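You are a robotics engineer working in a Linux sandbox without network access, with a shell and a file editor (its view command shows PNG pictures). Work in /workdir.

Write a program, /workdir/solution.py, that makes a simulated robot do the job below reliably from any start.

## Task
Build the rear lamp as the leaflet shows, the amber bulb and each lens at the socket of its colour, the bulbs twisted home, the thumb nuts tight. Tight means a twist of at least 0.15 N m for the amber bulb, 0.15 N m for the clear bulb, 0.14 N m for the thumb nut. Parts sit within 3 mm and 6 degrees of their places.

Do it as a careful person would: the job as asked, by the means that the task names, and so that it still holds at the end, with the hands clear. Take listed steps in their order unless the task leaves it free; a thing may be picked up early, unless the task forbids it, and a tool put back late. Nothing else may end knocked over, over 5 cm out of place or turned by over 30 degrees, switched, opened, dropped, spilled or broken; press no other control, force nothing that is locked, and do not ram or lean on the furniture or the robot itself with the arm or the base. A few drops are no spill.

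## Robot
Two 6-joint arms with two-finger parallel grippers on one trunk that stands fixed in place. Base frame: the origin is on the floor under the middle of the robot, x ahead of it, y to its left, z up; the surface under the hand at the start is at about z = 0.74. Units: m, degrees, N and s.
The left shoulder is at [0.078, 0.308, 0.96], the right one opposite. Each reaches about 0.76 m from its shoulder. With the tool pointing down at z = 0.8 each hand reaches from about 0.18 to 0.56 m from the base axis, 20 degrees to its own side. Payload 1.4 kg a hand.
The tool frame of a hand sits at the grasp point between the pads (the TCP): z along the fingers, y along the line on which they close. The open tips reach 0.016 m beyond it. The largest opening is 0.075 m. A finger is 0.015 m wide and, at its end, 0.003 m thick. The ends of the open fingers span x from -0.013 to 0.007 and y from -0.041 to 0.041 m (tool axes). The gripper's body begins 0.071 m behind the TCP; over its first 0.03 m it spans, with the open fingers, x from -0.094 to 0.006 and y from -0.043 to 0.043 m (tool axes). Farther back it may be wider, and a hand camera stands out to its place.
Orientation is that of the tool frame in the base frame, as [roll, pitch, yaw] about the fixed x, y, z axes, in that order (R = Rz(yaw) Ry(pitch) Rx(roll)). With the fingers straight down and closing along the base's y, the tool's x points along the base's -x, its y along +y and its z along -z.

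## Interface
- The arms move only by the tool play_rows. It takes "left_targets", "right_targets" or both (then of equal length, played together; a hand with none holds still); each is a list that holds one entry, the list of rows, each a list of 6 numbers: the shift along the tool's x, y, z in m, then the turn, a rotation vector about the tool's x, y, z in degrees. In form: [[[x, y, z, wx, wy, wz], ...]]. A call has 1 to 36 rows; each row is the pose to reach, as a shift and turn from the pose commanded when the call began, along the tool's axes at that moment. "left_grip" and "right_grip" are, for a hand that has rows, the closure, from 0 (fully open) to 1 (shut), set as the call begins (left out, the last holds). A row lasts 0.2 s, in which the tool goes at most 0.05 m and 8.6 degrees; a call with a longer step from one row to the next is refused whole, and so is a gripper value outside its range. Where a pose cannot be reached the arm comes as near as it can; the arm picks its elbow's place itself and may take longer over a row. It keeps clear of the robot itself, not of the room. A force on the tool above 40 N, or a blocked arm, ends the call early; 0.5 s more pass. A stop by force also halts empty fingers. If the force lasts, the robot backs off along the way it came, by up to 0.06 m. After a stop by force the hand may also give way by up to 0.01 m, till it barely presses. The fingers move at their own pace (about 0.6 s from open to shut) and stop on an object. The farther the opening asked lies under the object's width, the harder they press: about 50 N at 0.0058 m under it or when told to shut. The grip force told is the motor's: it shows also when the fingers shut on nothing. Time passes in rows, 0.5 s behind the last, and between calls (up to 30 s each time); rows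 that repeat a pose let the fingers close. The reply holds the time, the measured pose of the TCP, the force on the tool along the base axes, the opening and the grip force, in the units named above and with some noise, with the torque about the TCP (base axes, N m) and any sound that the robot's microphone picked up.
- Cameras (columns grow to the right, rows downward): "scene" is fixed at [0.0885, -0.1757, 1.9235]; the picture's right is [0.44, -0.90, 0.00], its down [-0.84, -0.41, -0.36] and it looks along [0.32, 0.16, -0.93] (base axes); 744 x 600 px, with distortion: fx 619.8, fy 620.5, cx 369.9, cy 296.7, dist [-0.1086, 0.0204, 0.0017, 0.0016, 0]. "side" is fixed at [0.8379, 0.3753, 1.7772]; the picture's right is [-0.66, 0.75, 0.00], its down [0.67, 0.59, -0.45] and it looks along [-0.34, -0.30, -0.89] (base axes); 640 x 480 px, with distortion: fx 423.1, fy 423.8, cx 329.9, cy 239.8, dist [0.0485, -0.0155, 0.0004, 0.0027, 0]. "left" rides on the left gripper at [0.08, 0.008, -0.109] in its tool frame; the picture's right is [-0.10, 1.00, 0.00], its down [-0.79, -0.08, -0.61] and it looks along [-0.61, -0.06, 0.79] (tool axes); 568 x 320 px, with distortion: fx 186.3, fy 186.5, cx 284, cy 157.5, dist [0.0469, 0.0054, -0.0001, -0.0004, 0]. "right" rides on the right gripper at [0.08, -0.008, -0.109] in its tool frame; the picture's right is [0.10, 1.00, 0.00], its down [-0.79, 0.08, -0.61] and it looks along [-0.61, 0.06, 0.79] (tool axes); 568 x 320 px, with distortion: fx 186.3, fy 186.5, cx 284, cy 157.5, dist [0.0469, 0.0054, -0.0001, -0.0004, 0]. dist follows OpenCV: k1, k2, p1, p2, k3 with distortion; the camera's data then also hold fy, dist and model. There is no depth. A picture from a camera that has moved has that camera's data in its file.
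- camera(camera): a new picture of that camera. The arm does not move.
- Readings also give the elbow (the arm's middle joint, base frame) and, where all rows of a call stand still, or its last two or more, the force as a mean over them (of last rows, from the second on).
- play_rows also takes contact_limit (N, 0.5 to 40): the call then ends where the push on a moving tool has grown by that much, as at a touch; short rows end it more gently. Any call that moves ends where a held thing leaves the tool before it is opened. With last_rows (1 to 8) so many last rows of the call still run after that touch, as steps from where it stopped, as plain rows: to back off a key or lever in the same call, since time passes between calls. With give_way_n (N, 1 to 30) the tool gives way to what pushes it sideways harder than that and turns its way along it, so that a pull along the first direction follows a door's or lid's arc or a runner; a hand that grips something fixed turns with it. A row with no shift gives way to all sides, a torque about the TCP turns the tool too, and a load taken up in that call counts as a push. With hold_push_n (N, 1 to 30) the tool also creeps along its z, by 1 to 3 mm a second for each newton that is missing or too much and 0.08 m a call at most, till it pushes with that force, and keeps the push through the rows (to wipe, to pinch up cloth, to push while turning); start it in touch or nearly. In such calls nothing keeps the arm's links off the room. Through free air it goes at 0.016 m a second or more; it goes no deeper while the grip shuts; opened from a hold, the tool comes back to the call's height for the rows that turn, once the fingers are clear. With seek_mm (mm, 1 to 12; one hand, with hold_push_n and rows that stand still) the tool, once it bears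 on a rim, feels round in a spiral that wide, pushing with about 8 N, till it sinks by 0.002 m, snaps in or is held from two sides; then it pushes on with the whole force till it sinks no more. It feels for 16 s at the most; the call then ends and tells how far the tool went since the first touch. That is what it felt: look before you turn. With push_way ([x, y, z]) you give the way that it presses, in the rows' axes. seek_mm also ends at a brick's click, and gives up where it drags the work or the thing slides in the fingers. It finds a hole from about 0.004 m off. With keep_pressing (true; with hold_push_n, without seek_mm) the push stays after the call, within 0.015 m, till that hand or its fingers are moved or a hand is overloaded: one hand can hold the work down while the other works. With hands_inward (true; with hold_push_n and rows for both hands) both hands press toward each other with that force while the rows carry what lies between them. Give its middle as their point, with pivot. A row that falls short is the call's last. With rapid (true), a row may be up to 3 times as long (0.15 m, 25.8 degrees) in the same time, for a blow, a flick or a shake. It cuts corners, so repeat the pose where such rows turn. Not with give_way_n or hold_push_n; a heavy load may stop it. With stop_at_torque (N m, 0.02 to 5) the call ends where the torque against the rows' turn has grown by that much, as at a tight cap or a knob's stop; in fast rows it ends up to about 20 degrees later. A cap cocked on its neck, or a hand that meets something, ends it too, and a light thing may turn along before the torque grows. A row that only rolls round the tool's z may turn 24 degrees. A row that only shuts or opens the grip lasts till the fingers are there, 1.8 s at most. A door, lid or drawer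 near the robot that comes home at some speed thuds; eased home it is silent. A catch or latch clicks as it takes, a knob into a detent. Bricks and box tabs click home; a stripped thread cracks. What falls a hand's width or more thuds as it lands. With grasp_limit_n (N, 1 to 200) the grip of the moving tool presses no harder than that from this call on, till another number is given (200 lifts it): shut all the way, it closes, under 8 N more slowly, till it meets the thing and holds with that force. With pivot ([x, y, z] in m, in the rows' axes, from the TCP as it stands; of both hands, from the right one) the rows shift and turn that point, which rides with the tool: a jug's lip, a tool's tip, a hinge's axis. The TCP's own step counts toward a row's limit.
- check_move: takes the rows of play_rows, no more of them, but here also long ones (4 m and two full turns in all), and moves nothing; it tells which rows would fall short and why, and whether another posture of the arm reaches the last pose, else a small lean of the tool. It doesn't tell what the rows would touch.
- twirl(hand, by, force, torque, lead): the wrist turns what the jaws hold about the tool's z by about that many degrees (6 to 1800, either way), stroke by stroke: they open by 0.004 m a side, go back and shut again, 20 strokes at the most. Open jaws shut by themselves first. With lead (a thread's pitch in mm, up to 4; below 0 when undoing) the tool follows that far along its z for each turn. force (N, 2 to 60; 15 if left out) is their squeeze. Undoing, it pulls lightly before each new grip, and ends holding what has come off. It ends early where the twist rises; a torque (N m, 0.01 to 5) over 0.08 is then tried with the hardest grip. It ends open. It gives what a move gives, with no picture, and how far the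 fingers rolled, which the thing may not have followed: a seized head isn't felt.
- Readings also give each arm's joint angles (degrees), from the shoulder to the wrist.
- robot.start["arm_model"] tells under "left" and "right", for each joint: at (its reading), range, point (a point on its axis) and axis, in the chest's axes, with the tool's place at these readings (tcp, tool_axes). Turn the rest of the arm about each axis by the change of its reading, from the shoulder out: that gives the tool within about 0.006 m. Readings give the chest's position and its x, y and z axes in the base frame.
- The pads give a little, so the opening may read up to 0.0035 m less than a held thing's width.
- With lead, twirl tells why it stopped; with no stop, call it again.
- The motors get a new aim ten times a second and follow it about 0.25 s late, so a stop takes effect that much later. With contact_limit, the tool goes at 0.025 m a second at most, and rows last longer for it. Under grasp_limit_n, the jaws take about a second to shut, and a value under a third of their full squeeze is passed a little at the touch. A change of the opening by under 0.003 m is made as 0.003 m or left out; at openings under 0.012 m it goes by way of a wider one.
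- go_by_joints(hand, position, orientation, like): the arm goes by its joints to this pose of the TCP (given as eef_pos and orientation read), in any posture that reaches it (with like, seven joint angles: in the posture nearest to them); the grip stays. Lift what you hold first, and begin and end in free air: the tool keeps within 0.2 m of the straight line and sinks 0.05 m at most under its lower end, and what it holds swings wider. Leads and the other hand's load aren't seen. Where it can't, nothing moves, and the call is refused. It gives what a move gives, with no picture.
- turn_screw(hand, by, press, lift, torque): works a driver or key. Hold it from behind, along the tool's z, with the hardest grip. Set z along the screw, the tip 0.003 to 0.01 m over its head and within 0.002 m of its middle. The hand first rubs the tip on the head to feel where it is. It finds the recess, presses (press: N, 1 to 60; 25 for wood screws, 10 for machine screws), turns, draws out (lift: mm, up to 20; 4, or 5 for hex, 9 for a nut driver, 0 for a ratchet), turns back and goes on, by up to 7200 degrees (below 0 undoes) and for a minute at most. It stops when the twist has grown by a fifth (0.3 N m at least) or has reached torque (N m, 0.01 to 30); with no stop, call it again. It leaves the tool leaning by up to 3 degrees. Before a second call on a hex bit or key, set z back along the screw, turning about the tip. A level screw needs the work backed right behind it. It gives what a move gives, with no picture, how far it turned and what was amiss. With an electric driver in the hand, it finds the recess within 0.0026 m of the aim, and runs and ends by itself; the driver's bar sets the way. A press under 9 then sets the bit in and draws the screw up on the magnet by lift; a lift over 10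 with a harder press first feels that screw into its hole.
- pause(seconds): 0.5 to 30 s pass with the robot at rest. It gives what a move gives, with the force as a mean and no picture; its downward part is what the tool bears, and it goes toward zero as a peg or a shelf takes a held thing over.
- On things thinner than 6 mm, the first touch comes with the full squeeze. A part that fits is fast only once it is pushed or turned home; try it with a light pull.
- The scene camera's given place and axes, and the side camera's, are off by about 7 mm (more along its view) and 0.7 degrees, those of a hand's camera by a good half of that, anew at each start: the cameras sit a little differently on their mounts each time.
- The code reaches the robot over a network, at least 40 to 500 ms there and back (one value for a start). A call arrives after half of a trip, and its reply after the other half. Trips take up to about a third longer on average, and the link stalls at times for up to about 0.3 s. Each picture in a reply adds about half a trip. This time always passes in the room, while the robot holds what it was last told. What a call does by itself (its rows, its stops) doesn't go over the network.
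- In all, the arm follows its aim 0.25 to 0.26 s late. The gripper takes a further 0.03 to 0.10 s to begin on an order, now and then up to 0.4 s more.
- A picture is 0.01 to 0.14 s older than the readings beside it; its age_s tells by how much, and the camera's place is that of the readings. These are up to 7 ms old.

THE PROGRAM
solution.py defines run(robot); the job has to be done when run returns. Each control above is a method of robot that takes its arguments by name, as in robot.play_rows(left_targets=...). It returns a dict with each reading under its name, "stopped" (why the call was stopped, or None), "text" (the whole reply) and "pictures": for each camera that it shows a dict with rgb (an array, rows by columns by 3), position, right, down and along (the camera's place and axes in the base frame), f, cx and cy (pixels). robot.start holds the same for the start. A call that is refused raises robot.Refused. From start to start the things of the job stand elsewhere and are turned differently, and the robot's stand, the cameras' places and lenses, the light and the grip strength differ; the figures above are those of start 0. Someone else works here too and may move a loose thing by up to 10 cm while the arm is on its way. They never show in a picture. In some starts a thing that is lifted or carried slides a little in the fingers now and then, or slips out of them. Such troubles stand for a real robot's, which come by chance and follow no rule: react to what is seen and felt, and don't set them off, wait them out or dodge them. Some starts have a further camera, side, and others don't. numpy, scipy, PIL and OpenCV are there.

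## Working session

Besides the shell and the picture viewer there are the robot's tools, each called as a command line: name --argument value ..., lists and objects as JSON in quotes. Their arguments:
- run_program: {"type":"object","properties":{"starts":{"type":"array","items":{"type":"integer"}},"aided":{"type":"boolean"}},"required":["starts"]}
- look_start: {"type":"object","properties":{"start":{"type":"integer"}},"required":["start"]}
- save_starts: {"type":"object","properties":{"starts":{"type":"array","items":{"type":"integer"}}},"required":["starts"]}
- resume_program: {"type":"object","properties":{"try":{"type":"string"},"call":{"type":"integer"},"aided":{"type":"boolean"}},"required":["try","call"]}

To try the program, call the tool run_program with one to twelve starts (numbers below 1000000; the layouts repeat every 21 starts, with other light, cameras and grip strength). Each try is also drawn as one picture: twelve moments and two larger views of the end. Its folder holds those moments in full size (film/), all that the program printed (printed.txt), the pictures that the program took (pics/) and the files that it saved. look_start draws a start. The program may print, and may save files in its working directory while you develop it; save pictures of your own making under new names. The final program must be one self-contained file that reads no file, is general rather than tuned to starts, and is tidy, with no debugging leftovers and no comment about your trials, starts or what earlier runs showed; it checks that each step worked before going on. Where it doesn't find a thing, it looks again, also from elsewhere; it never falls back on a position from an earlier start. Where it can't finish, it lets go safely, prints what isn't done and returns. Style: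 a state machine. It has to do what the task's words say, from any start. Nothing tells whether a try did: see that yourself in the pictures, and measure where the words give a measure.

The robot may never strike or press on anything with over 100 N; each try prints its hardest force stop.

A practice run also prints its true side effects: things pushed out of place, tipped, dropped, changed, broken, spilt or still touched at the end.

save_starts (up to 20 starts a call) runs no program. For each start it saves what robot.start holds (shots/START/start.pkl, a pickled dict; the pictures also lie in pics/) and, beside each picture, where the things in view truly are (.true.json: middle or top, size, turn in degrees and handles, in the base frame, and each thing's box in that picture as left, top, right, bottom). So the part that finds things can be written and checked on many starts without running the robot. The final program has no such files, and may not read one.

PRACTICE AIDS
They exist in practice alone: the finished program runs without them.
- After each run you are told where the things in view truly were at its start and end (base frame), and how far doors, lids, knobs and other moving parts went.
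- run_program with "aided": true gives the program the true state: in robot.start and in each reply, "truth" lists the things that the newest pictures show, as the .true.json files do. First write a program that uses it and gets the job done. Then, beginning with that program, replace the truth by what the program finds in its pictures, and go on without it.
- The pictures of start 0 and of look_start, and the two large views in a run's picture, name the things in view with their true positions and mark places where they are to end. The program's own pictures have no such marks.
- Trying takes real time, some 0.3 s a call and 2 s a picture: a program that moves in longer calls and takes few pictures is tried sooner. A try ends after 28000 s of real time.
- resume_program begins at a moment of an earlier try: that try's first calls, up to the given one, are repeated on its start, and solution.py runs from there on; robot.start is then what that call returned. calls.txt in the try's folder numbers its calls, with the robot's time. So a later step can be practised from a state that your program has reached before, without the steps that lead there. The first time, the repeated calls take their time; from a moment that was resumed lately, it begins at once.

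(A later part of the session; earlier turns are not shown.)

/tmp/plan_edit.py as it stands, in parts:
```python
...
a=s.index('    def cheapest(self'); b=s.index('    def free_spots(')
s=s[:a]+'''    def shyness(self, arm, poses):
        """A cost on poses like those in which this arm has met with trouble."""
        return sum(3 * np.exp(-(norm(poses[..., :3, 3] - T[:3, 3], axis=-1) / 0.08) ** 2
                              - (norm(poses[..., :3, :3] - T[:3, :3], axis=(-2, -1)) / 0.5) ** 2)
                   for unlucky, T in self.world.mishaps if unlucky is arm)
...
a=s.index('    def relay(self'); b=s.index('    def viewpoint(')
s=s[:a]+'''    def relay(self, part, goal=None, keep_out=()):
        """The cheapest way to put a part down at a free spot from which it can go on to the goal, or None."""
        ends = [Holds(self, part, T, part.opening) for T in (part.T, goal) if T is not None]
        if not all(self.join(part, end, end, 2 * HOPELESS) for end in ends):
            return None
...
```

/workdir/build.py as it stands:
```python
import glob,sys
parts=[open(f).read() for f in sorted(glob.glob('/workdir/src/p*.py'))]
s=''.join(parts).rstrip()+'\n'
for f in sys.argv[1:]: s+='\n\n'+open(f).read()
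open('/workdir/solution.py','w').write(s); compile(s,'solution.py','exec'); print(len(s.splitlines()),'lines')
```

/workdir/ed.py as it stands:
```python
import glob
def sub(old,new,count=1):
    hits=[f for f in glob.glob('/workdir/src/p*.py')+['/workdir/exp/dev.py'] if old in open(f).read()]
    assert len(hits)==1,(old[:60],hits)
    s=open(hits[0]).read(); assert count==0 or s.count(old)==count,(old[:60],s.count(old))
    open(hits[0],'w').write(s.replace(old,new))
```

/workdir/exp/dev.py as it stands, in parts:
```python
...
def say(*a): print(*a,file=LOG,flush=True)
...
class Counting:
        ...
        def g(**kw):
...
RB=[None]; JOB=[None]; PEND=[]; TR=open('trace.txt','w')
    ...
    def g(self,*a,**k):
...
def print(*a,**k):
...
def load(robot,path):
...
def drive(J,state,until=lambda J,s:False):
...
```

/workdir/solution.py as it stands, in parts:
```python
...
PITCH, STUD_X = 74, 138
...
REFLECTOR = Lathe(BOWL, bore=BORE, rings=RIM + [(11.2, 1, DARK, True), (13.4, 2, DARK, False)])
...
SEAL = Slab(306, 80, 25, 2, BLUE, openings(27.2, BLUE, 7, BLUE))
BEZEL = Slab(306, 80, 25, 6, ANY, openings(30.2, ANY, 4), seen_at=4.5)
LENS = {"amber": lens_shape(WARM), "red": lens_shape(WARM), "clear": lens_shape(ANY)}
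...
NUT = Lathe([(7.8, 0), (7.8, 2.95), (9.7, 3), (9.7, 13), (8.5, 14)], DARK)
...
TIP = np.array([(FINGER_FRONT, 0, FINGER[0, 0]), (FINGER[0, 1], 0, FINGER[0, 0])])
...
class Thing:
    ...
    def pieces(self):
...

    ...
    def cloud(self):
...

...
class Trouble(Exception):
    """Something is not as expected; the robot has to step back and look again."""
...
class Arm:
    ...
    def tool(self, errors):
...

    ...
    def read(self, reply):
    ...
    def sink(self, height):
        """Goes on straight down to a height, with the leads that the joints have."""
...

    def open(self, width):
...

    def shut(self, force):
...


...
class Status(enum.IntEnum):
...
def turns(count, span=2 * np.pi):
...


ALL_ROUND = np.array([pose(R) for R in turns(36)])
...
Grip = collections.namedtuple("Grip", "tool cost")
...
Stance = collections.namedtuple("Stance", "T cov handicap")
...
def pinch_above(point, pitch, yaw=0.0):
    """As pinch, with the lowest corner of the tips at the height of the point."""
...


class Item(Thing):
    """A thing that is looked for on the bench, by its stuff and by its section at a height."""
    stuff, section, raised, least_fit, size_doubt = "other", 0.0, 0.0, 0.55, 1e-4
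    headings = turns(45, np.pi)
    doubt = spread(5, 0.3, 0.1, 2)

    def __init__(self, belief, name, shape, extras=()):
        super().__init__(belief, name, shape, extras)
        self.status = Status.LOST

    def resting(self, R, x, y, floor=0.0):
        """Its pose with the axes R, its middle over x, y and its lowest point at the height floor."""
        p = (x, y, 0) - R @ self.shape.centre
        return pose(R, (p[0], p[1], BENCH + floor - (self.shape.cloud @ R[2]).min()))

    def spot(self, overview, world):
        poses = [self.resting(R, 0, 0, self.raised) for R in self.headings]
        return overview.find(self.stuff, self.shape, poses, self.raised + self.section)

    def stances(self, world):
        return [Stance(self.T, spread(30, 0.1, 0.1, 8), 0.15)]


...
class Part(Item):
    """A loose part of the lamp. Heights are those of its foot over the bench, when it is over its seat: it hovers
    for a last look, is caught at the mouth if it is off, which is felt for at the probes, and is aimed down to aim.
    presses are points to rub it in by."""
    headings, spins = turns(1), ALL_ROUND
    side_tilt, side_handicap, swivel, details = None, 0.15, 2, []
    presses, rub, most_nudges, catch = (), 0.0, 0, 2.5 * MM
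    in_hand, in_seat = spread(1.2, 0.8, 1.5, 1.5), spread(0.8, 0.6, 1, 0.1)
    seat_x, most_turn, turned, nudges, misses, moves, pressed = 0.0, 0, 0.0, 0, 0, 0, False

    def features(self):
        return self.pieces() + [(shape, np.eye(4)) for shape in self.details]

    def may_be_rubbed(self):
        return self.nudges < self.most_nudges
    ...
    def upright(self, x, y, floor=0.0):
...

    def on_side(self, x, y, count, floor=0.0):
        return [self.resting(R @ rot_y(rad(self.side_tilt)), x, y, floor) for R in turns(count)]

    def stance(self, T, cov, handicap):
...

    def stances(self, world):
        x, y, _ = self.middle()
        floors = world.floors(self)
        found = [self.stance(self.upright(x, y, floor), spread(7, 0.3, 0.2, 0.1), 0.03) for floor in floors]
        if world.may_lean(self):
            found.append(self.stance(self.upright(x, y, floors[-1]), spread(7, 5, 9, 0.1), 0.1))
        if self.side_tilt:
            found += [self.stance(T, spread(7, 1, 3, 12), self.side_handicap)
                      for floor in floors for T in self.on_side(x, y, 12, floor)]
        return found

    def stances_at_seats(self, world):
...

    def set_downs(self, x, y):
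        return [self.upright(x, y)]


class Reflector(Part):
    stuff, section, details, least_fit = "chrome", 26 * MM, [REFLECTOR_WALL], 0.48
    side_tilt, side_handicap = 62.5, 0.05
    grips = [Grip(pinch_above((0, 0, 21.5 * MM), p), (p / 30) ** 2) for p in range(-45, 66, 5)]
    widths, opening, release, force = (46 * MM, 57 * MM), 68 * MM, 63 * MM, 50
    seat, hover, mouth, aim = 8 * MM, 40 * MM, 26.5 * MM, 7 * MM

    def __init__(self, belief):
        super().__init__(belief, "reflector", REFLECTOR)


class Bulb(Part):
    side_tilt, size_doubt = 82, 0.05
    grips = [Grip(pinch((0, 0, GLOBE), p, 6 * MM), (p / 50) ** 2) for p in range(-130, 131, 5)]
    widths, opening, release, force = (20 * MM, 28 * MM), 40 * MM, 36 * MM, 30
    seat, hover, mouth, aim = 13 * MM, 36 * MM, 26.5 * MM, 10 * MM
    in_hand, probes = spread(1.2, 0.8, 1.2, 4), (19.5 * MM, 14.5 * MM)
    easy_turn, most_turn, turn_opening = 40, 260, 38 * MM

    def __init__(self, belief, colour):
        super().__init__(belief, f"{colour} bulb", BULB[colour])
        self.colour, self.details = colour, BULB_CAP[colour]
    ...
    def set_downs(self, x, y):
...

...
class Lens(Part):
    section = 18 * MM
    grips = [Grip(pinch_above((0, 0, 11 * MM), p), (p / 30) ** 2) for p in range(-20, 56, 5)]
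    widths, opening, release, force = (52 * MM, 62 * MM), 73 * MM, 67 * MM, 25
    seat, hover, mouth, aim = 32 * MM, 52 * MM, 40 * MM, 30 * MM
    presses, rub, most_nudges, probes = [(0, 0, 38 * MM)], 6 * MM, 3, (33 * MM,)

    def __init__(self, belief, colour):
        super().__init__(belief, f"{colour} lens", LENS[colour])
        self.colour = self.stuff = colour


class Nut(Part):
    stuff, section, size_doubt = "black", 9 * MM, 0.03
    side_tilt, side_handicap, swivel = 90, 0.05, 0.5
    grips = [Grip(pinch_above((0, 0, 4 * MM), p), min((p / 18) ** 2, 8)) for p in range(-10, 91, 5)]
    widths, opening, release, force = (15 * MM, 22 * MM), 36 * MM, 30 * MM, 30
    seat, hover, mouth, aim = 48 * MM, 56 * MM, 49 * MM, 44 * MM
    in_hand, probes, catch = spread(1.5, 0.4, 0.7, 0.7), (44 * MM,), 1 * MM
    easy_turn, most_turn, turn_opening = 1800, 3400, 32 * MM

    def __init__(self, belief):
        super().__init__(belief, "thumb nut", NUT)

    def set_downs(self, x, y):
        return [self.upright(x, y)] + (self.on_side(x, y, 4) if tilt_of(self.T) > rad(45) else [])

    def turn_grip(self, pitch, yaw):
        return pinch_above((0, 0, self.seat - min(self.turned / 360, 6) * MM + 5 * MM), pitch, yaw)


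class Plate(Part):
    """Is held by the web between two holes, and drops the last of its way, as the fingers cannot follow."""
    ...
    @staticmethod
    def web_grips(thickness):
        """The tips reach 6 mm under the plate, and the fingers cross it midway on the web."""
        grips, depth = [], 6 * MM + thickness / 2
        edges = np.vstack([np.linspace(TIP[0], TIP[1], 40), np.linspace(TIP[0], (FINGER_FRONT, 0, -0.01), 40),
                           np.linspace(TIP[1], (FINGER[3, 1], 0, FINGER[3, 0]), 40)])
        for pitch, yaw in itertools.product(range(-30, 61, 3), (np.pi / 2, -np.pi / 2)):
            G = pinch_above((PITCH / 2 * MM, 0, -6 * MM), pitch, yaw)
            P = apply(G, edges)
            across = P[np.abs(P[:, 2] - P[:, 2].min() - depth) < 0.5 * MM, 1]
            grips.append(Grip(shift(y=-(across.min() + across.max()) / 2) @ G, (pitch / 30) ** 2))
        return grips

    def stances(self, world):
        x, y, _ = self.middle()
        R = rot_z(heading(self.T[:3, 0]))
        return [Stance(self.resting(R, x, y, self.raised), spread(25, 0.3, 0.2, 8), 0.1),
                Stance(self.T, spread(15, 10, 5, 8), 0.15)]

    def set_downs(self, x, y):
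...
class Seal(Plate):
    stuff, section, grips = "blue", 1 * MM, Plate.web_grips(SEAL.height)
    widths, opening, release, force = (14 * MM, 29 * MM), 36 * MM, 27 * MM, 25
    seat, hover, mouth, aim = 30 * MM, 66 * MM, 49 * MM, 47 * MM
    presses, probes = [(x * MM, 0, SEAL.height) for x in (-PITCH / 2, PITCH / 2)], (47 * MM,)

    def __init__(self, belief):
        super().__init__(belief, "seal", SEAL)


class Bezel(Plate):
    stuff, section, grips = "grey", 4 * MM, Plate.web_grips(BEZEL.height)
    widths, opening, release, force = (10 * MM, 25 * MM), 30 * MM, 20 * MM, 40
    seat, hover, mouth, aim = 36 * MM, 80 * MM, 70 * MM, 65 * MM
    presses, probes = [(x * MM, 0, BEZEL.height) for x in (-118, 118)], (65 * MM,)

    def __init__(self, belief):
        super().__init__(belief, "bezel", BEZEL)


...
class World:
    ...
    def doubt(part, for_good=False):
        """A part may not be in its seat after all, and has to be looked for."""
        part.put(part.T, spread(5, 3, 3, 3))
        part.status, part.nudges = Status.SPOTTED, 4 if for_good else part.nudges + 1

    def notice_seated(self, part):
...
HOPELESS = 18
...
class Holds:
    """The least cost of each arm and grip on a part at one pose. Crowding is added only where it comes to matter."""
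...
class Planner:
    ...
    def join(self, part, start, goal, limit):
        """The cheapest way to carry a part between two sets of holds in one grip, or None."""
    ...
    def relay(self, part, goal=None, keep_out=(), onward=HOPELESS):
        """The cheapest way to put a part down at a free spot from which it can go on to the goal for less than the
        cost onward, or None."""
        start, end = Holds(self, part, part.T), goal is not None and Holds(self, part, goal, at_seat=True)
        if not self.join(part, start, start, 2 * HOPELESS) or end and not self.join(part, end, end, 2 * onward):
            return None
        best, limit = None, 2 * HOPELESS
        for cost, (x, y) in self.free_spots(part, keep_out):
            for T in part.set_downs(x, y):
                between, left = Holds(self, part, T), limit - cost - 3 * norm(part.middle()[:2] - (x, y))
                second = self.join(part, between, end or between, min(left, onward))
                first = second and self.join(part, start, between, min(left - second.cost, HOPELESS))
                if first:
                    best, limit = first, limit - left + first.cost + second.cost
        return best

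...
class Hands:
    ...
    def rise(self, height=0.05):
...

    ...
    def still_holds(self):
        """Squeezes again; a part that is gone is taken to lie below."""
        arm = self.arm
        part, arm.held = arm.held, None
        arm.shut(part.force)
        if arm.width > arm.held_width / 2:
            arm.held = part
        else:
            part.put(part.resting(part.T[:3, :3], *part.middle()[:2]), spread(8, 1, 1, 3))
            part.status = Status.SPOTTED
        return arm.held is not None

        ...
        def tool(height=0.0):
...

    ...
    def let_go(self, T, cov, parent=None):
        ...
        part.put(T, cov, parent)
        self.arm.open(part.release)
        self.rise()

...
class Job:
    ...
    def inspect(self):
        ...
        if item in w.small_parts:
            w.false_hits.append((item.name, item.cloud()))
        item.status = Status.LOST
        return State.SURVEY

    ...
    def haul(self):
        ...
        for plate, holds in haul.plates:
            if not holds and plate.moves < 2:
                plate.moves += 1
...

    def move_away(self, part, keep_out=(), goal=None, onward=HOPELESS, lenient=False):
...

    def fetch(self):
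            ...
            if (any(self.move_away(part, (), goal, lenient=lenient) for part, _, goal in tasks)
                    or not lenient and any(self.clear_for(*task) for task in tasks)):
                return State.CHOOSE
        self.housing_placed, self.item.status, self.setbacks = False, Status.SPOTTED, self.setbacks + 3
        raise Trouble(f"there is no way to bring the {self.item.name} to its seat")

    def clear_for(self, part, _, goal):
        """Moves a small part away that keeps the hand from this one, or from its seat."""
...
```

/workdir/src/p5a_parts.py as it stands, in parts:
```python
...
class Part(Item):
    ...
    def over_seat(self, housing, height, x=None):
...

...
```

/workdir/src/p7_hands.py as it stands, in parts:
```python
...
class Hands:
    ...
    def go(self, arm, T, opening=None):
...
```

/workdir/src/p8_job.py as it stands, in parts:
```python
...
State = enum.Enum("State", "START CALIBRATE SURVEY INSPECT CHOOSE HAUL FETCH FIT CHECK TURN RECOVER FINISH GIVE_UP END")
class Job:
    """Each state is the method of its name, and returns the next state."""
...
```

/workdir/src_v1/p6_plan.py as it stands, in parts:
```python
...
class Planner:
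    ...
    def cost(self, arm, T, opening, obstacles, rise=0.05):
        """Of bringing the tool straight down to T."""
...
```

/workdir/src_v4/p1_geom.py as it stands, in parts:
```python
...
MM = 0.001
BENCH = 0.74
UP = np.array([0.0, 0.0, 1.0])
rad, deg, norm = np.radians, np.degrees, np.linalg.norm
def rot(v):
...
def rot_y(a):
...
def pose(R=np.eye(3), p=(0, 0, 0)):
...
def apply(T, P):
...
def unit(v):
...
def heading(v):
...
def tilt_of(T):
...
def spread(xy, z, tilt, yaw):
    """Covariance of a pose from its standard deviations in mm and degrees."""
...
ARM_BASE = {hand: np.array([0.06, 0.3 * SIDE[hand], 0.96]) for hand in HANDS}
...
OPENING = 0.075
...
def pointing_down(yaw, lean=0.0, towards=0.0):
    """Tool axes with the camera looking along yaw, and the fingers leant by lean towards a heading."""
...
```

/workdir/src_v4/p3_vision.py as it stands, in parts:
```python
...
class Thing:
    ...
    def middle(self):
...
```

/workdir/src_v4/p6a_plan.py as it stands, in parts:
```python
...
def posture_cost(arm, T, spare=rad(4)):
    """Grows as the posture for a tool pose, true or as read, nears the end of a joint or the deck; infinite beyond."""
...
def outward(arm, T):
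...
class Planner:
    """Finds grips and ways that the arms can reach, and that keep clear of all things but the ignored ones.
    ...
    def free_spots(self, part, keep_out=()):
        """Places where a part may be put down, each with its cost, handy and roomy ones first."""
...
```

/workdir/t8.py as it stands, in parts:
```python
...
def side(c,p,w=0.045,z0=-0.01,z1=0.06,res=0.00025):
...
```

```bash
cd /workdir && cat src/p3_vision.py
```

```text
# ---------------------------------------------------------------- seeing

class View:
    """A picture with its camera. T is the best estimate of the camera's pose."""

    def __init__(self, picture):
        self.rgb = np.ascontiguousarray(picture["rgb"])
        self.height, self.width = self.rgb.shape[:2]
        self.focal = np.array([picture["f"], picture.get("fy", picture["f"])])
        self.centre = np.array([picture["cx"], picture["cy"]])
        self.dist = np.array(picture.get("dist", np.zeros(5)), float)
        u, _, v = np.linalg.svd(np.c_[picture["right"], picture["down"], picture["along"]])
        self.told = pose(u @ v, picture["position"])
        self.T = self.told
        self.blind = np.zeros((self.height, self.width), np.uint8)
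        self.lab = cv2.cvtColor(self.rgb.astype(np.float32) / 255, cv2.COLOR_RGB2Lab)
        light, a, b = cv2.split(self.lab)
        value = self.rgb.max(2).astype(np.float32)
        # Scaled so that a plain edge steps by one or more.
        self.channels = np.stack([-light / 10, value / 25, -b / 9, (a + 0.6 * b) / 12, light / 8, a / 4, b / 4,
                                  -b / (light + 16) / 0.05])
        self.slopes = {}

    def pixels(self, P):
        depth = np.maximum(P[..., 2], 1e-3)
        x, y = np.clip(P[..., 0] / depth, -2, 2), np.clip(P[..., 1] / depth, -2, 2)
        k1, k2, p1, p2, k3 = self.dist
        r2 = x * x + y * y
        f = 1 + r2 * (k1 + r2 * (k2 + r2 * k3))
        return np.stack([x * f + 2 * p1 * x * y + p2 * (r2 + 2 * x * x),
                         y * f + p1 * (r2 + 2 * y * y) + 2 * p2 * x * y], -1) * self.focal + self.centre

    def project(self, P):
        return self.pixels(apply(inv(self.T), P))

    def shows(self, P, border=3):
        """Whether points lie in the picture and clear of the gripper."""
        C = apply(inv(self.T), P)
        u = self.pixels(C)
        inside = (C[:, 2] > 0.02) & (u >= border).all(1) & (u < (self.width - border, self.height - border)).all(1)
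        i = np.where(inside[:, None], u + 0.5, 0).astype(int)
        return inside & (self.blind[i[:, 1], i[:, 0]] == 0)

    def blank(self, P, margin):
        hull = cv2.convexHull(np.round(self.project(P)).astype(np.int32))
        cv2.fillConvexPoly(self.blind, hull, 1)
        cv2.polylines(self.blind, [hull], True, 1, 2 * margin + 1)

    def against_bench(self):
        """How much lighter, redder and bluer each pixel is than the bench would be there."""
        r, g, b = cv2.split(np.log(cv2.GaussianBlur(self.rgb.astype(np.float32), (0, 0), 0.6) + 8))
        colour = np.dstack([(r + g + b) / 3, r - g, b - g])
        P = np.mgrid[0.36:0.75:0.01, -0.55:0.55:0.01, BENCH:1].reshape(3, -1).T
        column, row = np.round(np.vstack([self.project(P[self.shows(P)]), self.centre])).astype(int).T
        x, y = np.meshgrid(np.linspace(-1, 1, self.width), np.linspace(-1, 1, self.height))
        terms, samples = np.dstack([x ** 0, x, y, x * x, x * y, y * y]), colour[row, column]
        smooth = np.outer(np.eye(6)[0], np.median(samples, 0))
        for tolerance in (1.5, 1, 0.7):
            A, miss = terms[row, column], samples - terms[row, column] @ smooth
            plain = (np.abs(miss) / (0.12, 0.05, 0.05)).max(1) < tolerance
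            smooth += np.linalg.solve(A[plain].T @ A[plain] + np.eye(6) / 10, A[plain].T @ miss[plain])
        return cv2.split((colour - terms @ smooth).astype(np.float32))

    def suits(self, tone, u):
        """How far the pixels u may lie inside an edge of a tone."""
        if tone == BLUE:
            return ramp(sample(self.channels[2], u), 0.6, 1.2)
        return ramp(sample(self.against_bench[2], u), 0.0, 0.035) if tone == GREY else 1

    def slope(self, blur):
        """Gradients of the channels, scaled so that a step of one gives one at any blur."""
        if blur not in self.slopes:
            soft = np.stack([cv2.GaussianBlur(t, (0, 0), blur) for t in self.channels])
            self.slopes[blur] = np.stack(np.gradient(soft, axis=(2, 1)), -1) * np.float32(2.5 * np.hypot(blur, 1))
        return self.slopes[blur]


def sample(image, u):
    return map_coordinates(image, [u[..., 1], u[..., 0]], order=1, mode="nearest")


def edge_step(tone, steps):
    return norm(steps, axis=0) if tone == ANY else np.max(steps, axis=0)


class Contour:
    """The visible edges of a set of pieces at the pose T: where they fall in the picture, and how they move.
    The pieces after the first are details, and count less."""

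    def __init__(self, view, pieces, T, others=()):
        eye = view.T[:3, 3]
        placed = [(shape, T @ offset) for shape, offset in pieces]
        found = []
        for i, (shape, A) in enumerate(placed):
            E, R = shape.edges(apply(inv(A), eye)), A[:3, :3].T
            found.append(np.c_[apply(A, E[:, :3]), E[:, 3:6] @ R, E[:, 6:9] @ R, E[:, 9], np.full(len(E), 0.4 if i else 1)])
        E = np.vstack(found)
        E = E[view.shows(E[:, :3])]
        E = E[~hidden(E[:, :3], eye, [piece for piece in placed if not piece[0].clear] + list(others))]
        self.points, self.tone = E[:, :3], E[:, 9].astype(int)
        self.at = view.project(self.points)
        step = view.project(self.points + E[:, 3:6]) - self.at
        normal = unit(np.c_[step[:, 1], -step[:, 0]])
        outward = view.project(self.points + E[:, 6:9] * 1e-4) - self.at
        self.normal = normal * np.sign((normal * outward).sum(1))[:, None]
        self.weight = np.minimum(norm(step, axis=1) / 2, 3) * E[:, 10]
        self.tolerance = np.maximum(0.8, 0.45 * MM * view.focal[0] / norm(self.points - eye, axis=1))
        slide = np.stack([view.project(self.points + e * 1e-5) - self.at for e in np.eye(3)], -1) / 1e-5
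        self.flow = np.concatenate([slide, np.cross((self.points - T[:3, 3])[:, None], slide)], -1)

    def match(self, view, reach):
        """For each point, the distance along its normal to the best edge, and whether there is one."""
        s = np.arange(-reach - 1, reach + 1.01, 0.5)
        along = np.c_[-self.normal[:, 1], self.normal[:, 0]]
        X = (self.at[:, None, None] + s[:, None, None] * self.normal[:, None, None]
             + np.array([-0.8, 0, 0.8])[:, None] * along[:, None, None])
        steps = np.zeros((len(X), len(s) - 4))
        for tone in np.unique(self.tone):
            rows = self.tone == tone
            v = np.array([sample(view.channels[c], X[rows]) for c in CHANNELS[tone]]).mean(-1)
            steps[rows] = edge_step(tone, v[..., :-4] - v[..., 4:]) * view.suits(tone, X[rows, :-4, 1])
        s = s[2:-2]
        peaks = np.zeros(steps.shape, bool)
        peaks[:, 1:-1] = (steps[:, 1:-1] >= steps[:, :-2]) & (steps[:, 1:-1] > steps[:, 2:])
        merit = np.where(peaks, np.sqrt(np.maximum(steps, 0)) * np.exp(-0.5 * (s / reach) ** 2), 0)
        k, i = np.clip(merit.argmax(1), 1, len(s) - 2), np.arange(len(X))
        before, best, after = steps[i, k - 1], steps[i, k], steps[i, k + 1]
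        fine = np.clip(0.5 * (before - after) / np.minimum(before - 2 * best + after, -1e-6), -0.5, 0.5)
        return s[k] + 0.5 * fine, (merit.max(1) > 0) & (best > 0.3)


def hidden(P, eye, placed):
    """Which points are hidden from the eye by the placed shapes."""
    sight = unit(eye - P)
    out = np.zeros(len(P), bool)
    for shape, A in placed:
        to_centre = apply(A, shape.centre) - P
        nearest = (to_centre * sight).sum(1)
        i = np.nonzero(~out & (norm(np.cross(to_centre, sight), axis=1) < shape.radius) & (nearest > -shape.radius))[0]
        if len(i):
            first = np.maximum(nearest[i] - shape.radius, 2 * MM)
            t = first[:, None] + np.arange(0, 2 * shape.radius, 2.5 * MM)
            inside = shape.distance(apply(inv(A), P[i, None] + t[..., None] * sight[i, None])) < -0.3 * MM
            out[i] = (inside & (t < norm(eye - P[i], axis=1)[:, None])).any(1)
    return out


def coarse_search(view, contour, cov):
    """Tries a grid of poses over the ways in which the contour is most unsure; gives the best and the grid's step."""
    pick = np.linspace(0, len(contour.at) - 1, min(len(contour.at), 110)).astype(int)
    at, normal, weight, tone = (a[pick] for a in (contour.at, contour.normal, contour.weight, contour.tone))
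    root = np.linalg.cholesky(cov + 1e-14 * np.eye(6))
    flow = contour.flow[pick] @ root
    across = np.einsum("nk,nkj->nj", normal, flow) * np.sqrt(weight / weight.sum())[:, None]
    _, sizes, ways = np.linalg.svd(across, full_matrices=False)
    step = 1.0
    while np.prod(2 * np.floor(3 * sizes / step) + 1) > 12000:
        step *= 1.2
    axes = [np.arange(-n, n + 1) * step / max(size, 1e-9) for size, n in zip(sizes, np.floor(3 * sizes / step))]
    grid = np.stack(np.meshgrid(*axes), -1).reshape(-1, 6)
    grid = grid[norm(grid, axis=1) < 3.6] @ ways
    u = np.round(at + np.einsum("nkj,gj->gnk", flow, grid)).astype(int)
    x, y = np.clip(u[..., 0], 0, view.width - 1), np.clip(u[..., 1], 0, view.height - 1)
    slopes = view.slope(float(np.ceil(step * 1.4) / 2))
    fall = np.zeros(x.shape)
    for kind in np.unique(tone):
        rows = tone == kind
        steps = [-(slopes[c, y[:, rows], x[:, rows]] * normal[rows]).sum(-1) for c in CHANNELS[kind]]
        fall[:, rows] = np.clip(edge_step(kind, steps), -0.3, 4) * view.suits(kind, u[:, rows] - normal[rows] * (1 + step))
    merit = np.where(view.blind[y, x] | (x != u[..., 0]) | (y != u[..., 1]), 0.2, fall / (1 + np.abs(fall)))
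    score = merit @ weight / weight.sum() - 0.004 * (grid ** 2).sum(1)
    return root @ grid[score.argmax()], step


CHANCE_FIT, LEAST_EVIDENCE = 0.35, 14


class Sighting:
    """A pose fitted to a picture. fit is the share of the visible contour that lies on edges, and surprise is
    the square of how far the pose lies from the expected one, in standard deviations."""

    def __init__(self, T, information=None, fit=0.0, length=0.0, surprise=0.0):
        self.T, self.information, self.fit, self.length, self.surprise = T, information, fit, length, surprise

    def good(self, fit, length=10):
        return self.fit >= fit and self.length >= length

    def evidence(self, least_fit, handicap=0.0):
        """How much more of its contour lies on edges than would by chance."""
        return (self.fit - CHANCE_FIT - handicap) * self.length - self.surprise / 2 if self.good(least_fit) else -np.inf


def locate(view, pieces, T0, cov, others=(), size_doubt=1e-4):
    """Fits the pieces, expected at T0 with the covariance cov, to the edges of the picture."""
    T, step, window = T0, 1.0, cov
    for _ in range(2):
        contour = Contour(view, pieces, T, others)
        if len(contour.at) < 8:
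            return Sighting(T0)
        d, step = coarse_search(view, contour, window)
        T = moved(T, d)
        if step < 1.5:
            break
        across = np.einsum("nk,nkj->nj", contour.normal, contour.flow)
        window = np.linalg.inv(np.linalg.inv(cov) + across.T @ across / len(across) / (1.5 * step) ** 2)
    # Two more unknowns: by how many pixels the whole outline looks fatter than it is, and by what share larger.
    prior = np.diag(np.r_[np.zeros(6), 1 / 0.25 ** 2, 1 / size_doubt ** 2])
    prior[:6, :6] = np.linalg.inv(cov)
    looks = np.zeros(2)
    for reach in (max(3.0, 2 * round(step)), 2.5, 2.0, 2.0):
        contour = Contour(view, pieces, T, others)
        if len(contour.at) < 8:
            return Sighting(T0)
        miss, found = contour.match(view, reach)
        J = np.einsum("nk,nkj->nj", contour.normal, contour.flow)
        J = np.c_[J, np.ones(len(J)), (J[:, :3] * (contour.points - contour.points.mean(0))).sum(1)]
        length = contour.weight.sum()
        trust = contour.weight * found * min(1, 40 / length) / 0.35 ** 2
        x, start = np.r_[np.zeros(6), looks], np.r_[gap(T0, T), 0, 0]
        for _ in range(6):
            w = trust / (1 + ((miss - J @ x) / (reach / 4)) ** 2)
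            data = J.T @ (J * w[:, None])
            x = np.linalg.solve(data + prior, J.T @ (w * miss) - prior @ start)
        T, looks = moved(T, x[:6]), x[6:]
    information = data[:6, :6] - data[:6, 6:] @ np.linalg.solve((data + prior)[6:, 6:], data[6:, :6])
    fit = contour.weight[found & (np.abs(miss - J @ x) < contour.tolerance)].sum() / length
    return Sighting(T, information, fit, length, gap(T0, T) @ prior[:6, :6] @ gap(T0, T))


# ---------------------------------------------------------------- what is known

class Belief:
    """One Kalman filter over the errors of both arms, of the cameras and of the places of all things."""

    def __init__(self):
        self.cov = np.zeros((0, 0))
        self.slots = {}

    def reset(self, owner, cov):
        if owner not in self.slots:
            self.slots[owner] = slice(len(self.cov), len(self.cov) + len(cov))
            self.cov = np.pad(self.cov, (0, len(cov)))
        s = self.slots[owner]
        self.cov[s], self.cov[:, s] = 0, 0
        self.cov[s, s] = cov

    def loosen(self, owner, cov):
        self.cov[self.slots[owner], self.slots[owner]] += cov

    def fade(self, owner, keep, variance):
        s = self.slots[owner]
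        self.cov[s] *= keep[:, None]
        self.cov[:, s] *= keep
        self.loosen(owner, np.diag((1 - keep ** 2) * variance))

    def rows(self, blocks):
        H = np.zeros((len(blocks[0][1]), len(self.cov)))
        for owner, block in blocks:
            H[:, self.slots[owner]] += block
        return H

    def expected(self, blocks):
        """Covariance of an apparent pose that hangs on the given (owner, Jacobian) blocks."""
        H = self.rows(blocks)
        return H @ self.cov @ H.T + spread(0.15, 0.15, 0.1, 0.1)

    def learn(self, blocks, residual, information):
        """Moves all owners until residual() is gone, and takes in what the picture told."""
        weigh = np.linalg.inv(self.expected(blocks))
        link = self.cov @ self.rows(blocks).T
        for _ in range(2):
            change = link @ weigh @ residual()
            for owner, s in self.slots.items():
                owner.nudge(change[s])
        self.cov -= link @ (weigh - weigh @ np.linalg.inv(weigh + information) @ weigh) @ link.T
        self.cov = (self.cov + self.cov.T) / 2


class Thing:
    """A rigid set of (shape, offset) pieces. It rides on its parent (an arm or a thing), if it has one."""

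    def __init__(self, belief, name, shape, extras=()):
        self.belief, self.name, self.shape, self.extras = belief, name, shape, list(extras)
        self.put(np.eye(4), np.zeros((6, 6)))

    def put(self, T, cov, parent=None):
        self.parent, self.local = parent, T if parent is None else inv(parent.T) @ T
        self.belief.reset(self, self.axes().T @ cov @ self.axes())

    def loosen(self, cov):
        self.belief.loosen(self, self.axes().T @ cov @ self.axes())

    def nudge(self, d):
        self.local = moved(self.local, d)

    def axes(self):
        return np.eye(6) if self.parent is None else np.kron(np.eye(2), self.parent.T[:3, :3])

    @property
    def T(self):
        return self.local if self.parent is None else self.parent.T @ self.local

    def blocks(self):
        """How its pose hangs on the unknowns of the belief."""
        if self.parent is None:
            return [(self, self.axes())]
        carry = lever(self.T[:3, 3] - self.parent.T[:3, 3])
        return [(self, self.axes())] + [(owner, carry @ block) for owner, block in self.parent.blocks()]

    def pieces(self):
        return [(self.shape, np.eye(4))] + self.extras

    def features(self):
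        """The pieces by which it is found in a picture."""
        return self.pieces()

    def placed(self):
        T = self.T
        return [(shape, T @ offset) for shape, offset in self.pieces()]

    def cloud(self):
        return np.vstack([apply(A, shape.cloud) for shape, A in self.placed()])

    def distance_to(self, T):
        """How far its points would move at most, were it at T."""
        return norm(apply(T, self.shape.cloud) - apply(self.T, self.shape.cloud), axis=1).max()

    def middle(self):
        return apply(self.T, self.shape.centre)
```

```bash
cd /workdir && cp -r src src_v5 && cat > ed1.py <<'EOF'
from ed import sub
sub('''class Item(Thing):
    """A thing that is looked for''','''def grips_over(height, pitches, cost):
    return [Grip(pinch_above((0, 0, height), pitch), cost(pitch)) for pitch in pitches]


def capsized_grips(shape, height):
    """Grips on a part that lies upside down, with the tips at a height over what it lies on."""
    flip = pose(rot_y(np.pi), UP * shape.z[-1])
    return [Grip(flip @ tool, cost) for tool, cost in grips_over(height, range(-55, 56, 5), lambda p: 1 + (p / 40) ** 2)]


class Item(Thing):
    """A thing that is looked for''')
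sub('''    presses are points to rub it in by."""
    headings, spins = turns(1), ALL_ROUND
    side_tilt, side_handicap, swivel, details = None, 0.15, 2, []
''','''    presses are points to rub it in by. One that may have fallen can lie in more ways, and has more grips."""
    headings, spins = turns(1), ALL_ROUND
    fallen, rescue_grips, side_tilt, steady_tilt, swivel, details = False, [], 90, 20, 2, []
''')
sub('''    def features(self):
        return self.pieces() + [(shape, np.eye(4)) for shape in self.details]
''','''    @property
    def grips(self):
        return self.usual_grips + self.rescue_grips * self.fallen

    def features(self):
        return self.pieces() + [(shape, np.eye(4)) for shape in self.details]
''')
sub('''    def on_side(self, x, y, count, floor=0.0):
        return [self.resting(R @ rot_y(rad(self.side_tilt)), x, y, floor) for R in turns(count)]
''','''    def on_side(self, x, y, count, floor=0.0, least_tilt=0):
        return [self.resting(R @ rot_y(rad(max(self.side_tilt, least_tilt))), x, y, floor) for R in turns(count)]

    def is_toppled(self):
        return tilt_of(self.T) > rad(self.steady_tilt + 25)

    def righted(self, T):
        """The nearest pose on the bench from which it drops back into its usual stance."""
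        back = rot(unit(np.cross(T[:3, 2], UP)) * max(tilt_of(T) - rad(self.steady_tilt), 0))
        return self.resting(back @ T[:3, :3], *apply(T, self.shape.centre)[:2])
''')
sub('''        if self.side_tilt:
            found += [self.stance(T, spread(7, 1, 3, 12), self.side_handicap)
                      for floor in floors for T in self.on_side(x, y, 12, floor)]
        return found
''','''        for floor in floors * self.fallen:
            found += [self.stance(T, spread(7, 1, 3, 12), 0.05) for T in self.on_side(x, y, 12, floor)]
            found.append(self.stance(self.resting(rot_y(np.pi), x, y, floor), spread(7, 0.3, 0.2, 0.1), 0.05))
        return found
''')
sub('''    def set_downs(self, x, y):
        return [self.upright(x, y)]

''','''    def set_downs(self, x, y):
        """Upright; a toppled part, which one grip may not turn so far, also atilt or on its side."""
        sides = self.on_side(x, y, 8, least_tilt=90 * (tilt_of(self.T) > rad(135))) * self.is_toppled()
        return [self.upright(x, y)] + [self.righted(T) for T in sides] + sides

''')
sub('''    side_tilt, side_handicap = 62.5, 0.05
    grips = [Grip(pinch_above((0, 0, 21.5 * MM), p), (p / 30) ** 2) for p in range(-45, 66, 5)]
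''','''    fallen, side_tilt, steady_tilt = True, 62.5, 12
    usual_grips = grips_over(21.5 * MM, range(-45, 66, 5), lambda p: (p / 30) ** 2)
    rescue_grips = capsized_grips(REFLECTOR, 2 * MM)
''')
sub('''    side_tilt, size_doubt = 82, 0.05
    grips = [''','''    side_tilt, steady_tilt, size_doubt = 82, 90, 0.05
    usual_grips = [''')
sub('''    section = 18 * MM
    grips = [Grip(pinch_above((0, 0, 11 * MM), p), (p / 30) ** 2) for p in range(-20, 56, 5)]
    widths, opening, release, force = (52 * MM, 62 * MM),''','''    section, side_tilt = 18 * MM, 104
    usual_grips = grips_over(11 * MM, range(-20, 56, 5), lambda p: (p / 30) ** 2)
    rescue_grips = (grips_over(9 * MM, [*range(-65, -20, 5), *range(60, 81, 5)], lambda p: 4)
                    + capsized_grips(LENS["red"], 29 * MM))
    widths, opening, release, force = (50 * MM, 68 * MM),''')
sub('''    stuff, section, size_doubt = "black", 9 * MM, 0.03
    side_tilt, side_handicap, swivel = 90, 0.05, 0.5
    grips = [Grip(pinch_above((0, 0, 4 * MM), p), min((p / 18) ** 2, 8)) for p in range(-10, 91, 5)]
''','''    stuff, section, size_doubt, swivel = "black", 9 * MM, 0.03, 0.5
    usual_grips = grips_over(4 * MM, range(-10, 56, 5), lambda p: min((p / 18) ** 2, 8))
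    rescue_grips = grips_over(4 * MM, range(60, 91, 5), lambda p: 8) + capsized_grips(NUT, 3 * MM)
''')
sub('''    def set_downs(self, x, y):
        return [self.upright(x, y)] + (self.on_side(x, y, 4) if tilt_of(self.T) > rad(45) else [])

''','')
sub('''    def web_grips(thickness):
        """The tips reach 6 mm under the plate, and the fingers cross it midway on the web."""
        grips, depth = [], 6 * MM + thickness / 2
''','''    def web_grips(thickness, under, cost=0):
        """The tips reach so far under the plate, and the fingers cross it midway on the web."""
        grips, depth = [], under + thickness / 2
''')
sub('''(PITCH / 2 * MM, 0, -6 * MM), pitch, yaw)''','''(PITCH / 2 * MM, 0, -under), pitch, yaw)''')
sub('''@ G, (pitch / 30) ** 2))
        return grips''','''@ G, cost + (pitch / 30) ** 2))
        return grips''')
sub('''        return [Stance(self.resting(R, x, y, self.raised), spread(25, 0.3, 0.2, 8), 0.1),
                Stance(self.T, spread(15, 10, 5, 8), 0.15)]
''','''        level = [Stance(self.resting(R, x, y, floor), spread(25, 0.3, 0.2, 8), 0.1)
                 for floor in [self.raised] + [0.0] * self.fallen]
        return level + [Stance(T, spread(15, 10, 5, 8), 0.15) for T in [self.T] + [self.resting(R, x, y, 0.03)] * self.fallen]
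''')
sub('''    stuff, section, grips = "blue", 1 * MM, Plate.web_grips(SEAL.height)
''','''    stuff, section = "blue", 1 * MM
    usual_grips, rescue_grips = Plate.web_grips(SEAL.height, 6 * MM), Plate.web_grips(SEAL.height, -0.8 * MM, 2)
''')
sub('''    stuff, section, grips = "grey", 4 * MM, Plate.web_grips(BEZEL.height)
''','''    stuff, section = "grey", 4 * MM
    usual_grips, rescue_grips = Plate.web_grips(BEZEL.height, 6 * MM), Plate.web_grips(BEZEL.height, -0.8 * MM, 2)
''')
# world
sub('''        part.status, part.nudges = Status.SPOTTED, 4 if for_good else part.nudges + 1
''','''        part.status, part.fallen, part.nudges = Status.SPOTTED, True, 4 if for_good else part.nudges + 1
''')
# planner
sub('''        """The cheapest way to put a part down at a free spot from which it can go on to the goal for less than the
        cost onward, or None."""''','''        """The cheapest way to put a part down at a free spot from which it can go on to the goal, or else be righted,
        for less than the cost onward; or None."""''')
sub('''                second = self.join(part, between, end or between, min(left, onward))
                first = second and self.join(part, start, between, min(left - second.cost, HOPELESS))
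                if first:
                    best, limit = first, limit - left + first.cost + second.cost
''','''                first = self.join(part, start, between, min(left, HOPELESS))
                second = first and self.join(part, between, end or Holds(self, part, part.righted(T)),
                                             min(left - first.cost, onward))
                if second:
                    best, limit = first, limit - left + first.cost + second.cost
''')
# hands
sub('''            part.status = Status.SPOTTED
        return arm.held is not None''','''            part.status, part.fallen = Status.SPOTTED, True
        return arm.held is not None''')
sub('''        arm.shut(part.force)
        if not part.widths[0] < arm.width < part.widths[1]:
            raise Trouble(f"the grip on the {part.name} is''','''        if apply(tool(), TIP)[:, 2].min() < BENCH + 1.5 * MM:
            arm.sink(tool(-3 * MM)[2, 3])
        arm.shut(part.force)
        if not part.widths[0] < arm.width < part.widths[1]:
            raise Trouble(f"the grip on the {part.name} is''')
sub('''        self.arm.open(part.release)
        self.rise()''','''        self.arm.open(part.release if parent else part.opening)
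        self.rise()''')
# job
sub('''            w.false_hits.append((item.name, item.cloud()))
        item.status = Status.LOST
''','''            w.false_hits.append((item.name, item.cloud()))
        item.status, item.fallen = Status.LOST, True
''')
sub('''            if not holds and plate.moves < 2:''','''            if not (holds or plate.fallen) and plate.moves < 2:''')
sub('''                    or not lenient and any(self.clear_for(*task) for task in tasks)):
''','''                    or not lenient and any(self.clear_for(*task) for task in tasks)
                    or any(self.move_away(part, lenient=lenient) for part in loose if part.is_toppled() and part.moves < 6)):
''')
EOF
python3 ed1.py && grep -n "def unit" -A4 src/p1_geom.py && grep -n "def tilt_of" -A3 src/p1_geom.py && python3 build.py exp/dev.py && python3 -c "
import os;os.chdir('/tmp')
exec(open('/workdir/solution.py').read())
print(len(Seal.rescue_grips),[round(g.tool[1,3]*1e3,1) for g in Seal.rescue_grips[::8]])
"; cat ckl.py; ls runs/057_start14/ck_* | tr '\n' ' ' | sed 's/runs.057_start14.//g'; grep -n "^[A-Z]" runs/057_start14/log.txt | tr '\n' ';'
```

```text
91:def unit(v):
92-    return v / (norm(v, axis=-1, keepdims=True) + 1e-12)
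93-
94-
95-def heading(v):
107:def tilt_of(T):
108-    return np.arccos(np.clip(T[2, 2], -1, 1))
109-
110-
2754 lines
import pickle,sys,types,glob
src=''.join(open(f).read() for f in sorted(glob.glob('/workdir/src/p*.py')))
sol=types.ModuleType('sol'); sys.modules['sol']=sol; exec(compile(src,'src','exec'),sol.__dict__); globals().update({k:v for k,v in sol.__dict__.items() if k[0]!='_'})
np.set_printoptions(precision=1,suppress=True,linewidth=200)
def ck(run,n):
    J,s,_=pickle.load(open(glob.glob(f'/workdir/runs/{run:03d}_*')[0]+f'/ck_{n}.pkl','rb')); return J,J.world

import json,re,os
def rdir(run,start): return glob.glob(f'/workdir/runs/{run:03d}_start{start}')[0]
def cks(d): return sorted(int(re.search(r'ck_(\d+)',f).group(1)) for f in glob.glob(d+'/ck_*.pkl'))
def ckd(d,n):
    J,s,_=pickle.load(open(f'{d}/ck_{n}.pkl','rb')); upgrade(J); return J,J.world
class FakeRobot:
    def __init__(s,pic,hand): s.pic,s.hand=pic,hand
    def camera(s,camera): return {'pictures':{camera:s.pic}}
def picture(d,n):
    cams=[int(l.split()[0]) for l in open(d+'/calls.txt') if l.strip().endswith('camera')]
    fs=sorted((f for f in glob.glob(d+'/pics/*.png') if not os.path.basename(f).startswith('000')),key=lambda f:int(os.path.basename(f).split('_')[0]))
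    f=fs[cams.index(n)-len(cams)]; p=json.load(open(f[:-4]+'.json')); p['rgb']=cv2.imread(f)[...,::-1]
    return p,os.path.basename(f)[:-4].split('_')[1]
def replay(d,n,k=None,width=None):
    """world at the checkpoint k (default: the last one before n), with picture n"""
    J,w=ckd(d,k if k is not None else max(c for c in cks(d) if c<n)); p,hand=picture(d,n); arm=w.arms[HANDS.index(hand)]
    arm.robot=FakeRobot(p,hand); arm.set_joints(inverse(hand,View(p).told@inv(arm.mount)))
    if width: arm.width=width
    return J,w,arm,w.picture(arm)
def draw(view,sets,k=3,crop=None):
    im=cv2.resize((255*(view.rgb[...,::-1]/255.)**0.75).astype(np.uint8),None,fx=k,fy=k,interpolation=cv2.INTER_CUBIC)
    for pts,col in sets:
        for u in pts: cv2.circle(im,tuple(np.round((u+0.5)*k-0.5).astype(int)),1,col,-1)
    return im if crop is None else im[crop[1]*k:crop[3]*k,crop[0]*k:crop[2]*k]
def hits(w,view,thing,T):
    own=w.housing.fitted if thing is w.housing else []
    c=Contour(view,thing.features(),T,[p for t in w.things(thing,*own) for p in t.placed()]); m,f=c.match(view,2.)
    return c,m,f

_d=open('/workdir/exp/dev.py').read(); exec(_d[_d.index('def upgrade'):_d.index('def load(')])
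ck_0.pkl ck_110.pkl ck_124.pkl ck_129.pkl ck_144.pkl ck_148.pkl ck_162.pkl ck_175.pkl ck_178.pkl ck_188.pkl ck_200.pkl ck_203.pkl ck_225.pkl ck_236.pkl ck_246.pkl ck_251.pkl ck_263.pkl ck_279.pkl ck_296.pkl ck_30.pkl ck_310.pkl ck_324.pkl ck_33.pkl ck_344.pkl ck_346.pkl ck_35.pkl ck_351.pkl ck_357.pkl ck_359.pkl ck_363.pkl ck_380.pkl ck_394.pkl ck_405.pkl ck_41.pkl ck_422.pkl ck_43.pkl ck_436.pkl ck_444.pkl ck_45.pkl ck_47.pkl ck_470.pkl ck_475.pkl ck_485.pkl ck_49.pkl ck_493.pkl ck_496.pkl ck_506.pkl ck_516.pkl ck_519.pkl ck_529.pkl ck_537.pkl ck_540.pkl ck_552.pkl ck_562.pkl ck_581.pkl ck_584.pkl ck_59.pkl ck_597.pkl ck_6.pkl ck_609.pkl ck_63.pkl ck_65.pkl ck_67.pkl ck_69.pkl ck_71.pkl ck_730.pkl ck_741.pkl ck_755.pkl ck_886.pkl ck_90.pkl 1:START  @0 t0;2:CALIBRATE  @6 t16;13:SURVEY  @30 t72;14:INSPECT housing @30 t72;16:INSPECT red lens @33 t80;18:INSPECT clear bulb @35 t83;20:INSPECT amber bulb @41 t102;22:INSPECT reflector @43 t108;24:INSPECT reflector @45 t112;26:INSPECT seal @47 t118;28:INSPECT reflector @49 t124;31:INSPECT clear lens @59 t162;33:INSPECT thumb nut @63 t182;35:INSPECT amber lens @65 t184;37:INSPECT bezel @67 t187;39:INSPECT thumb nut @69 t190;41:HAUL reflector @71 t195;51:HAUL reflector @90 t231;61:HAUL reflector @110 t291;65:INSPECT housing @124 t329;67:HAUL reflector @129 t335;71:INSPECT housing @144 t372;73:HAUL reflector @148 t388;74:FETCH reflector @148 t388;81:FIT reflector @162 t425;87:CHECK reflector @175 t457;91:FETCH reflector @178 t461;98:FIT reflector @188 t483;104:CHECK reflector @200 t513;108:FETCH reflector @203 t516;118:FETCH reflector @225 t575;125:FIT reflector @236 t604;131:CHECK reflector @246 t626;135:FETCH amber bulb @251 t633;142:FIT clear bulb @263 t657;150:TURN clear bulb @279 t700;156:FETCH amber bulb @296 t728;163:FIT amber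 bulb @310 t757;172:TURN amber bulb @324 t796;178:FETCH clear bulb @344 t836;180:RECOVER clear bulb @344 t836;181:INSPECT housing @346 t840;183:INSPECT clear bulb @351 t846;187:SURVEY clear bulb @357 t860;189:INSPECT clear bulb @359 t870;191:HAUL clear bulb @363 t878;192:FETCH clear bulb @363 t878;202:FETCH clear bulb @380 t915;209:FIT clear bulb @394 t951;215:TURN clear bulb @405 t979;221:FETCH seal @422 t1009;228:FIT seal @436 t1036;234:CHECK seal @444 t1057;242:CHECK seal @470 t1121;246:FETCH red lens @475 t1127;253:FIT red lens @485 t1144;259:CHECK red lens @493 t1163;263:FETCH amber lens @496 t1167;270:FIT clear lens @506 t1183;276:CHECK clear lens @516 t1207;280:FETCH amber lens @519 t1211;287:FIT amber lens @529 t1228;293:CHECK amber lens @537 t1249;297:FETCH bezel @540 t1253;304:FIT bezel @552 t1272;310:CHECK bezel @562 t1296;318:CHECK bezel @581 t1344;322:FETCH thumb nut @584 t1348;329:FIT thumb nut @597 t1371;338:TURN thumb nut @609 t1400;367:FETCH thumb nut @730 t1671;374:FIT thumb nut @741 t1690;383:TURN thumb nut @755 t1728;412:FINISH thumb nut @886 t2023;414:END END calls 887 t 2029.3 real 1362 cpu 134 setbacks 4;Traceback (most recent call last):
  File "<string>", line 4, in <module>
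    print(len(Seal.rescue_grips),[round(g.tool[1,3]*1e3,1) for g in Seal.rescue_grips[::8]])
    ~~~~~^^^^^^^^^^^^^^^^^^^^^^^^^^^^^^^^^^^^^^^^^^^^^^^^^^^^^^^^^^^^^^^^^^^^^^^^^^^^^^^^^^^
  File "<string>", line 2724, in print
AttributeError: 'int' object has no attribute 'startswith'
```

```bash
cd /workdir && cat > exp/chaos.py <<'EOF'
# dev only: throws held parts away. DROPS: name -> list of (share of the way to the seat, extra lean deg, height of tcp)
DROPS={}
_fit=Job.fit
def _chaos(J):
    H=J.hands; a=H.arm; p=a.held; key=next((k for k in DROPS if k in p.name and DROPS[k]),None)
    if key is None: return _fit(J)
    share,lean,h=DROPS[key].pop(0)
    seat=p.over_seat(J.world.housing,0)[:3,3]; at=a.T[:3,3]+share*(seat-a.T[:3,3]); at[2]=BENCH+h
    if share<0:
        sp=Planner(J.world,p).free_spots(p); at[:2]=min(sp,key=lambda s:s[0]+8*abs(norm(s[1]-ARM_BASE[a.hand][:2])-0.42))[1]
    for l in range(lean,-1,-5):
        to=heading(at-ARM_BASE[a.hand]); T=pose(rot(np.cross(outward(a,pose(p=at)),UP)*rad(l))@a.T[:3,:3] if isinstance(p,Plate) else pointing_down(to,rad(l),to),at)
        if posture_cost(a,T,0)<np.inf: break
    H.go(a,T); say('  DROP',p.name,'lean',l,'tilt',round(deg(tilt_of(p.T))),p.middle()*1e3)
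    a.open(min(a.width+.016,OPENING)); a.held=p; J.setbacks-=1
    raise Trouble('dropped on purpose')
Job.fit=_chaos
EOF
cat > exp/y.py <<'EOF'
DROPS.update({'lens':[(-1,80,0.09),(-1,90,0.13),(0.5,30,0.12),(-1,70,0.15)]})
def run(robot):
    J,state=load(robot,'/workdir/runs/057_start14/ck_485.pkl'); J.setbacks=0
    drive(J,state,lambda J,s:J.setbacks>14 or RB[0].n>1000 or s is State.FIT and not DROPS['lens'])
EOF
python3 build.py exp/dev.py exp/chaos.py exp/y.py
```

```text
2779 lines
```

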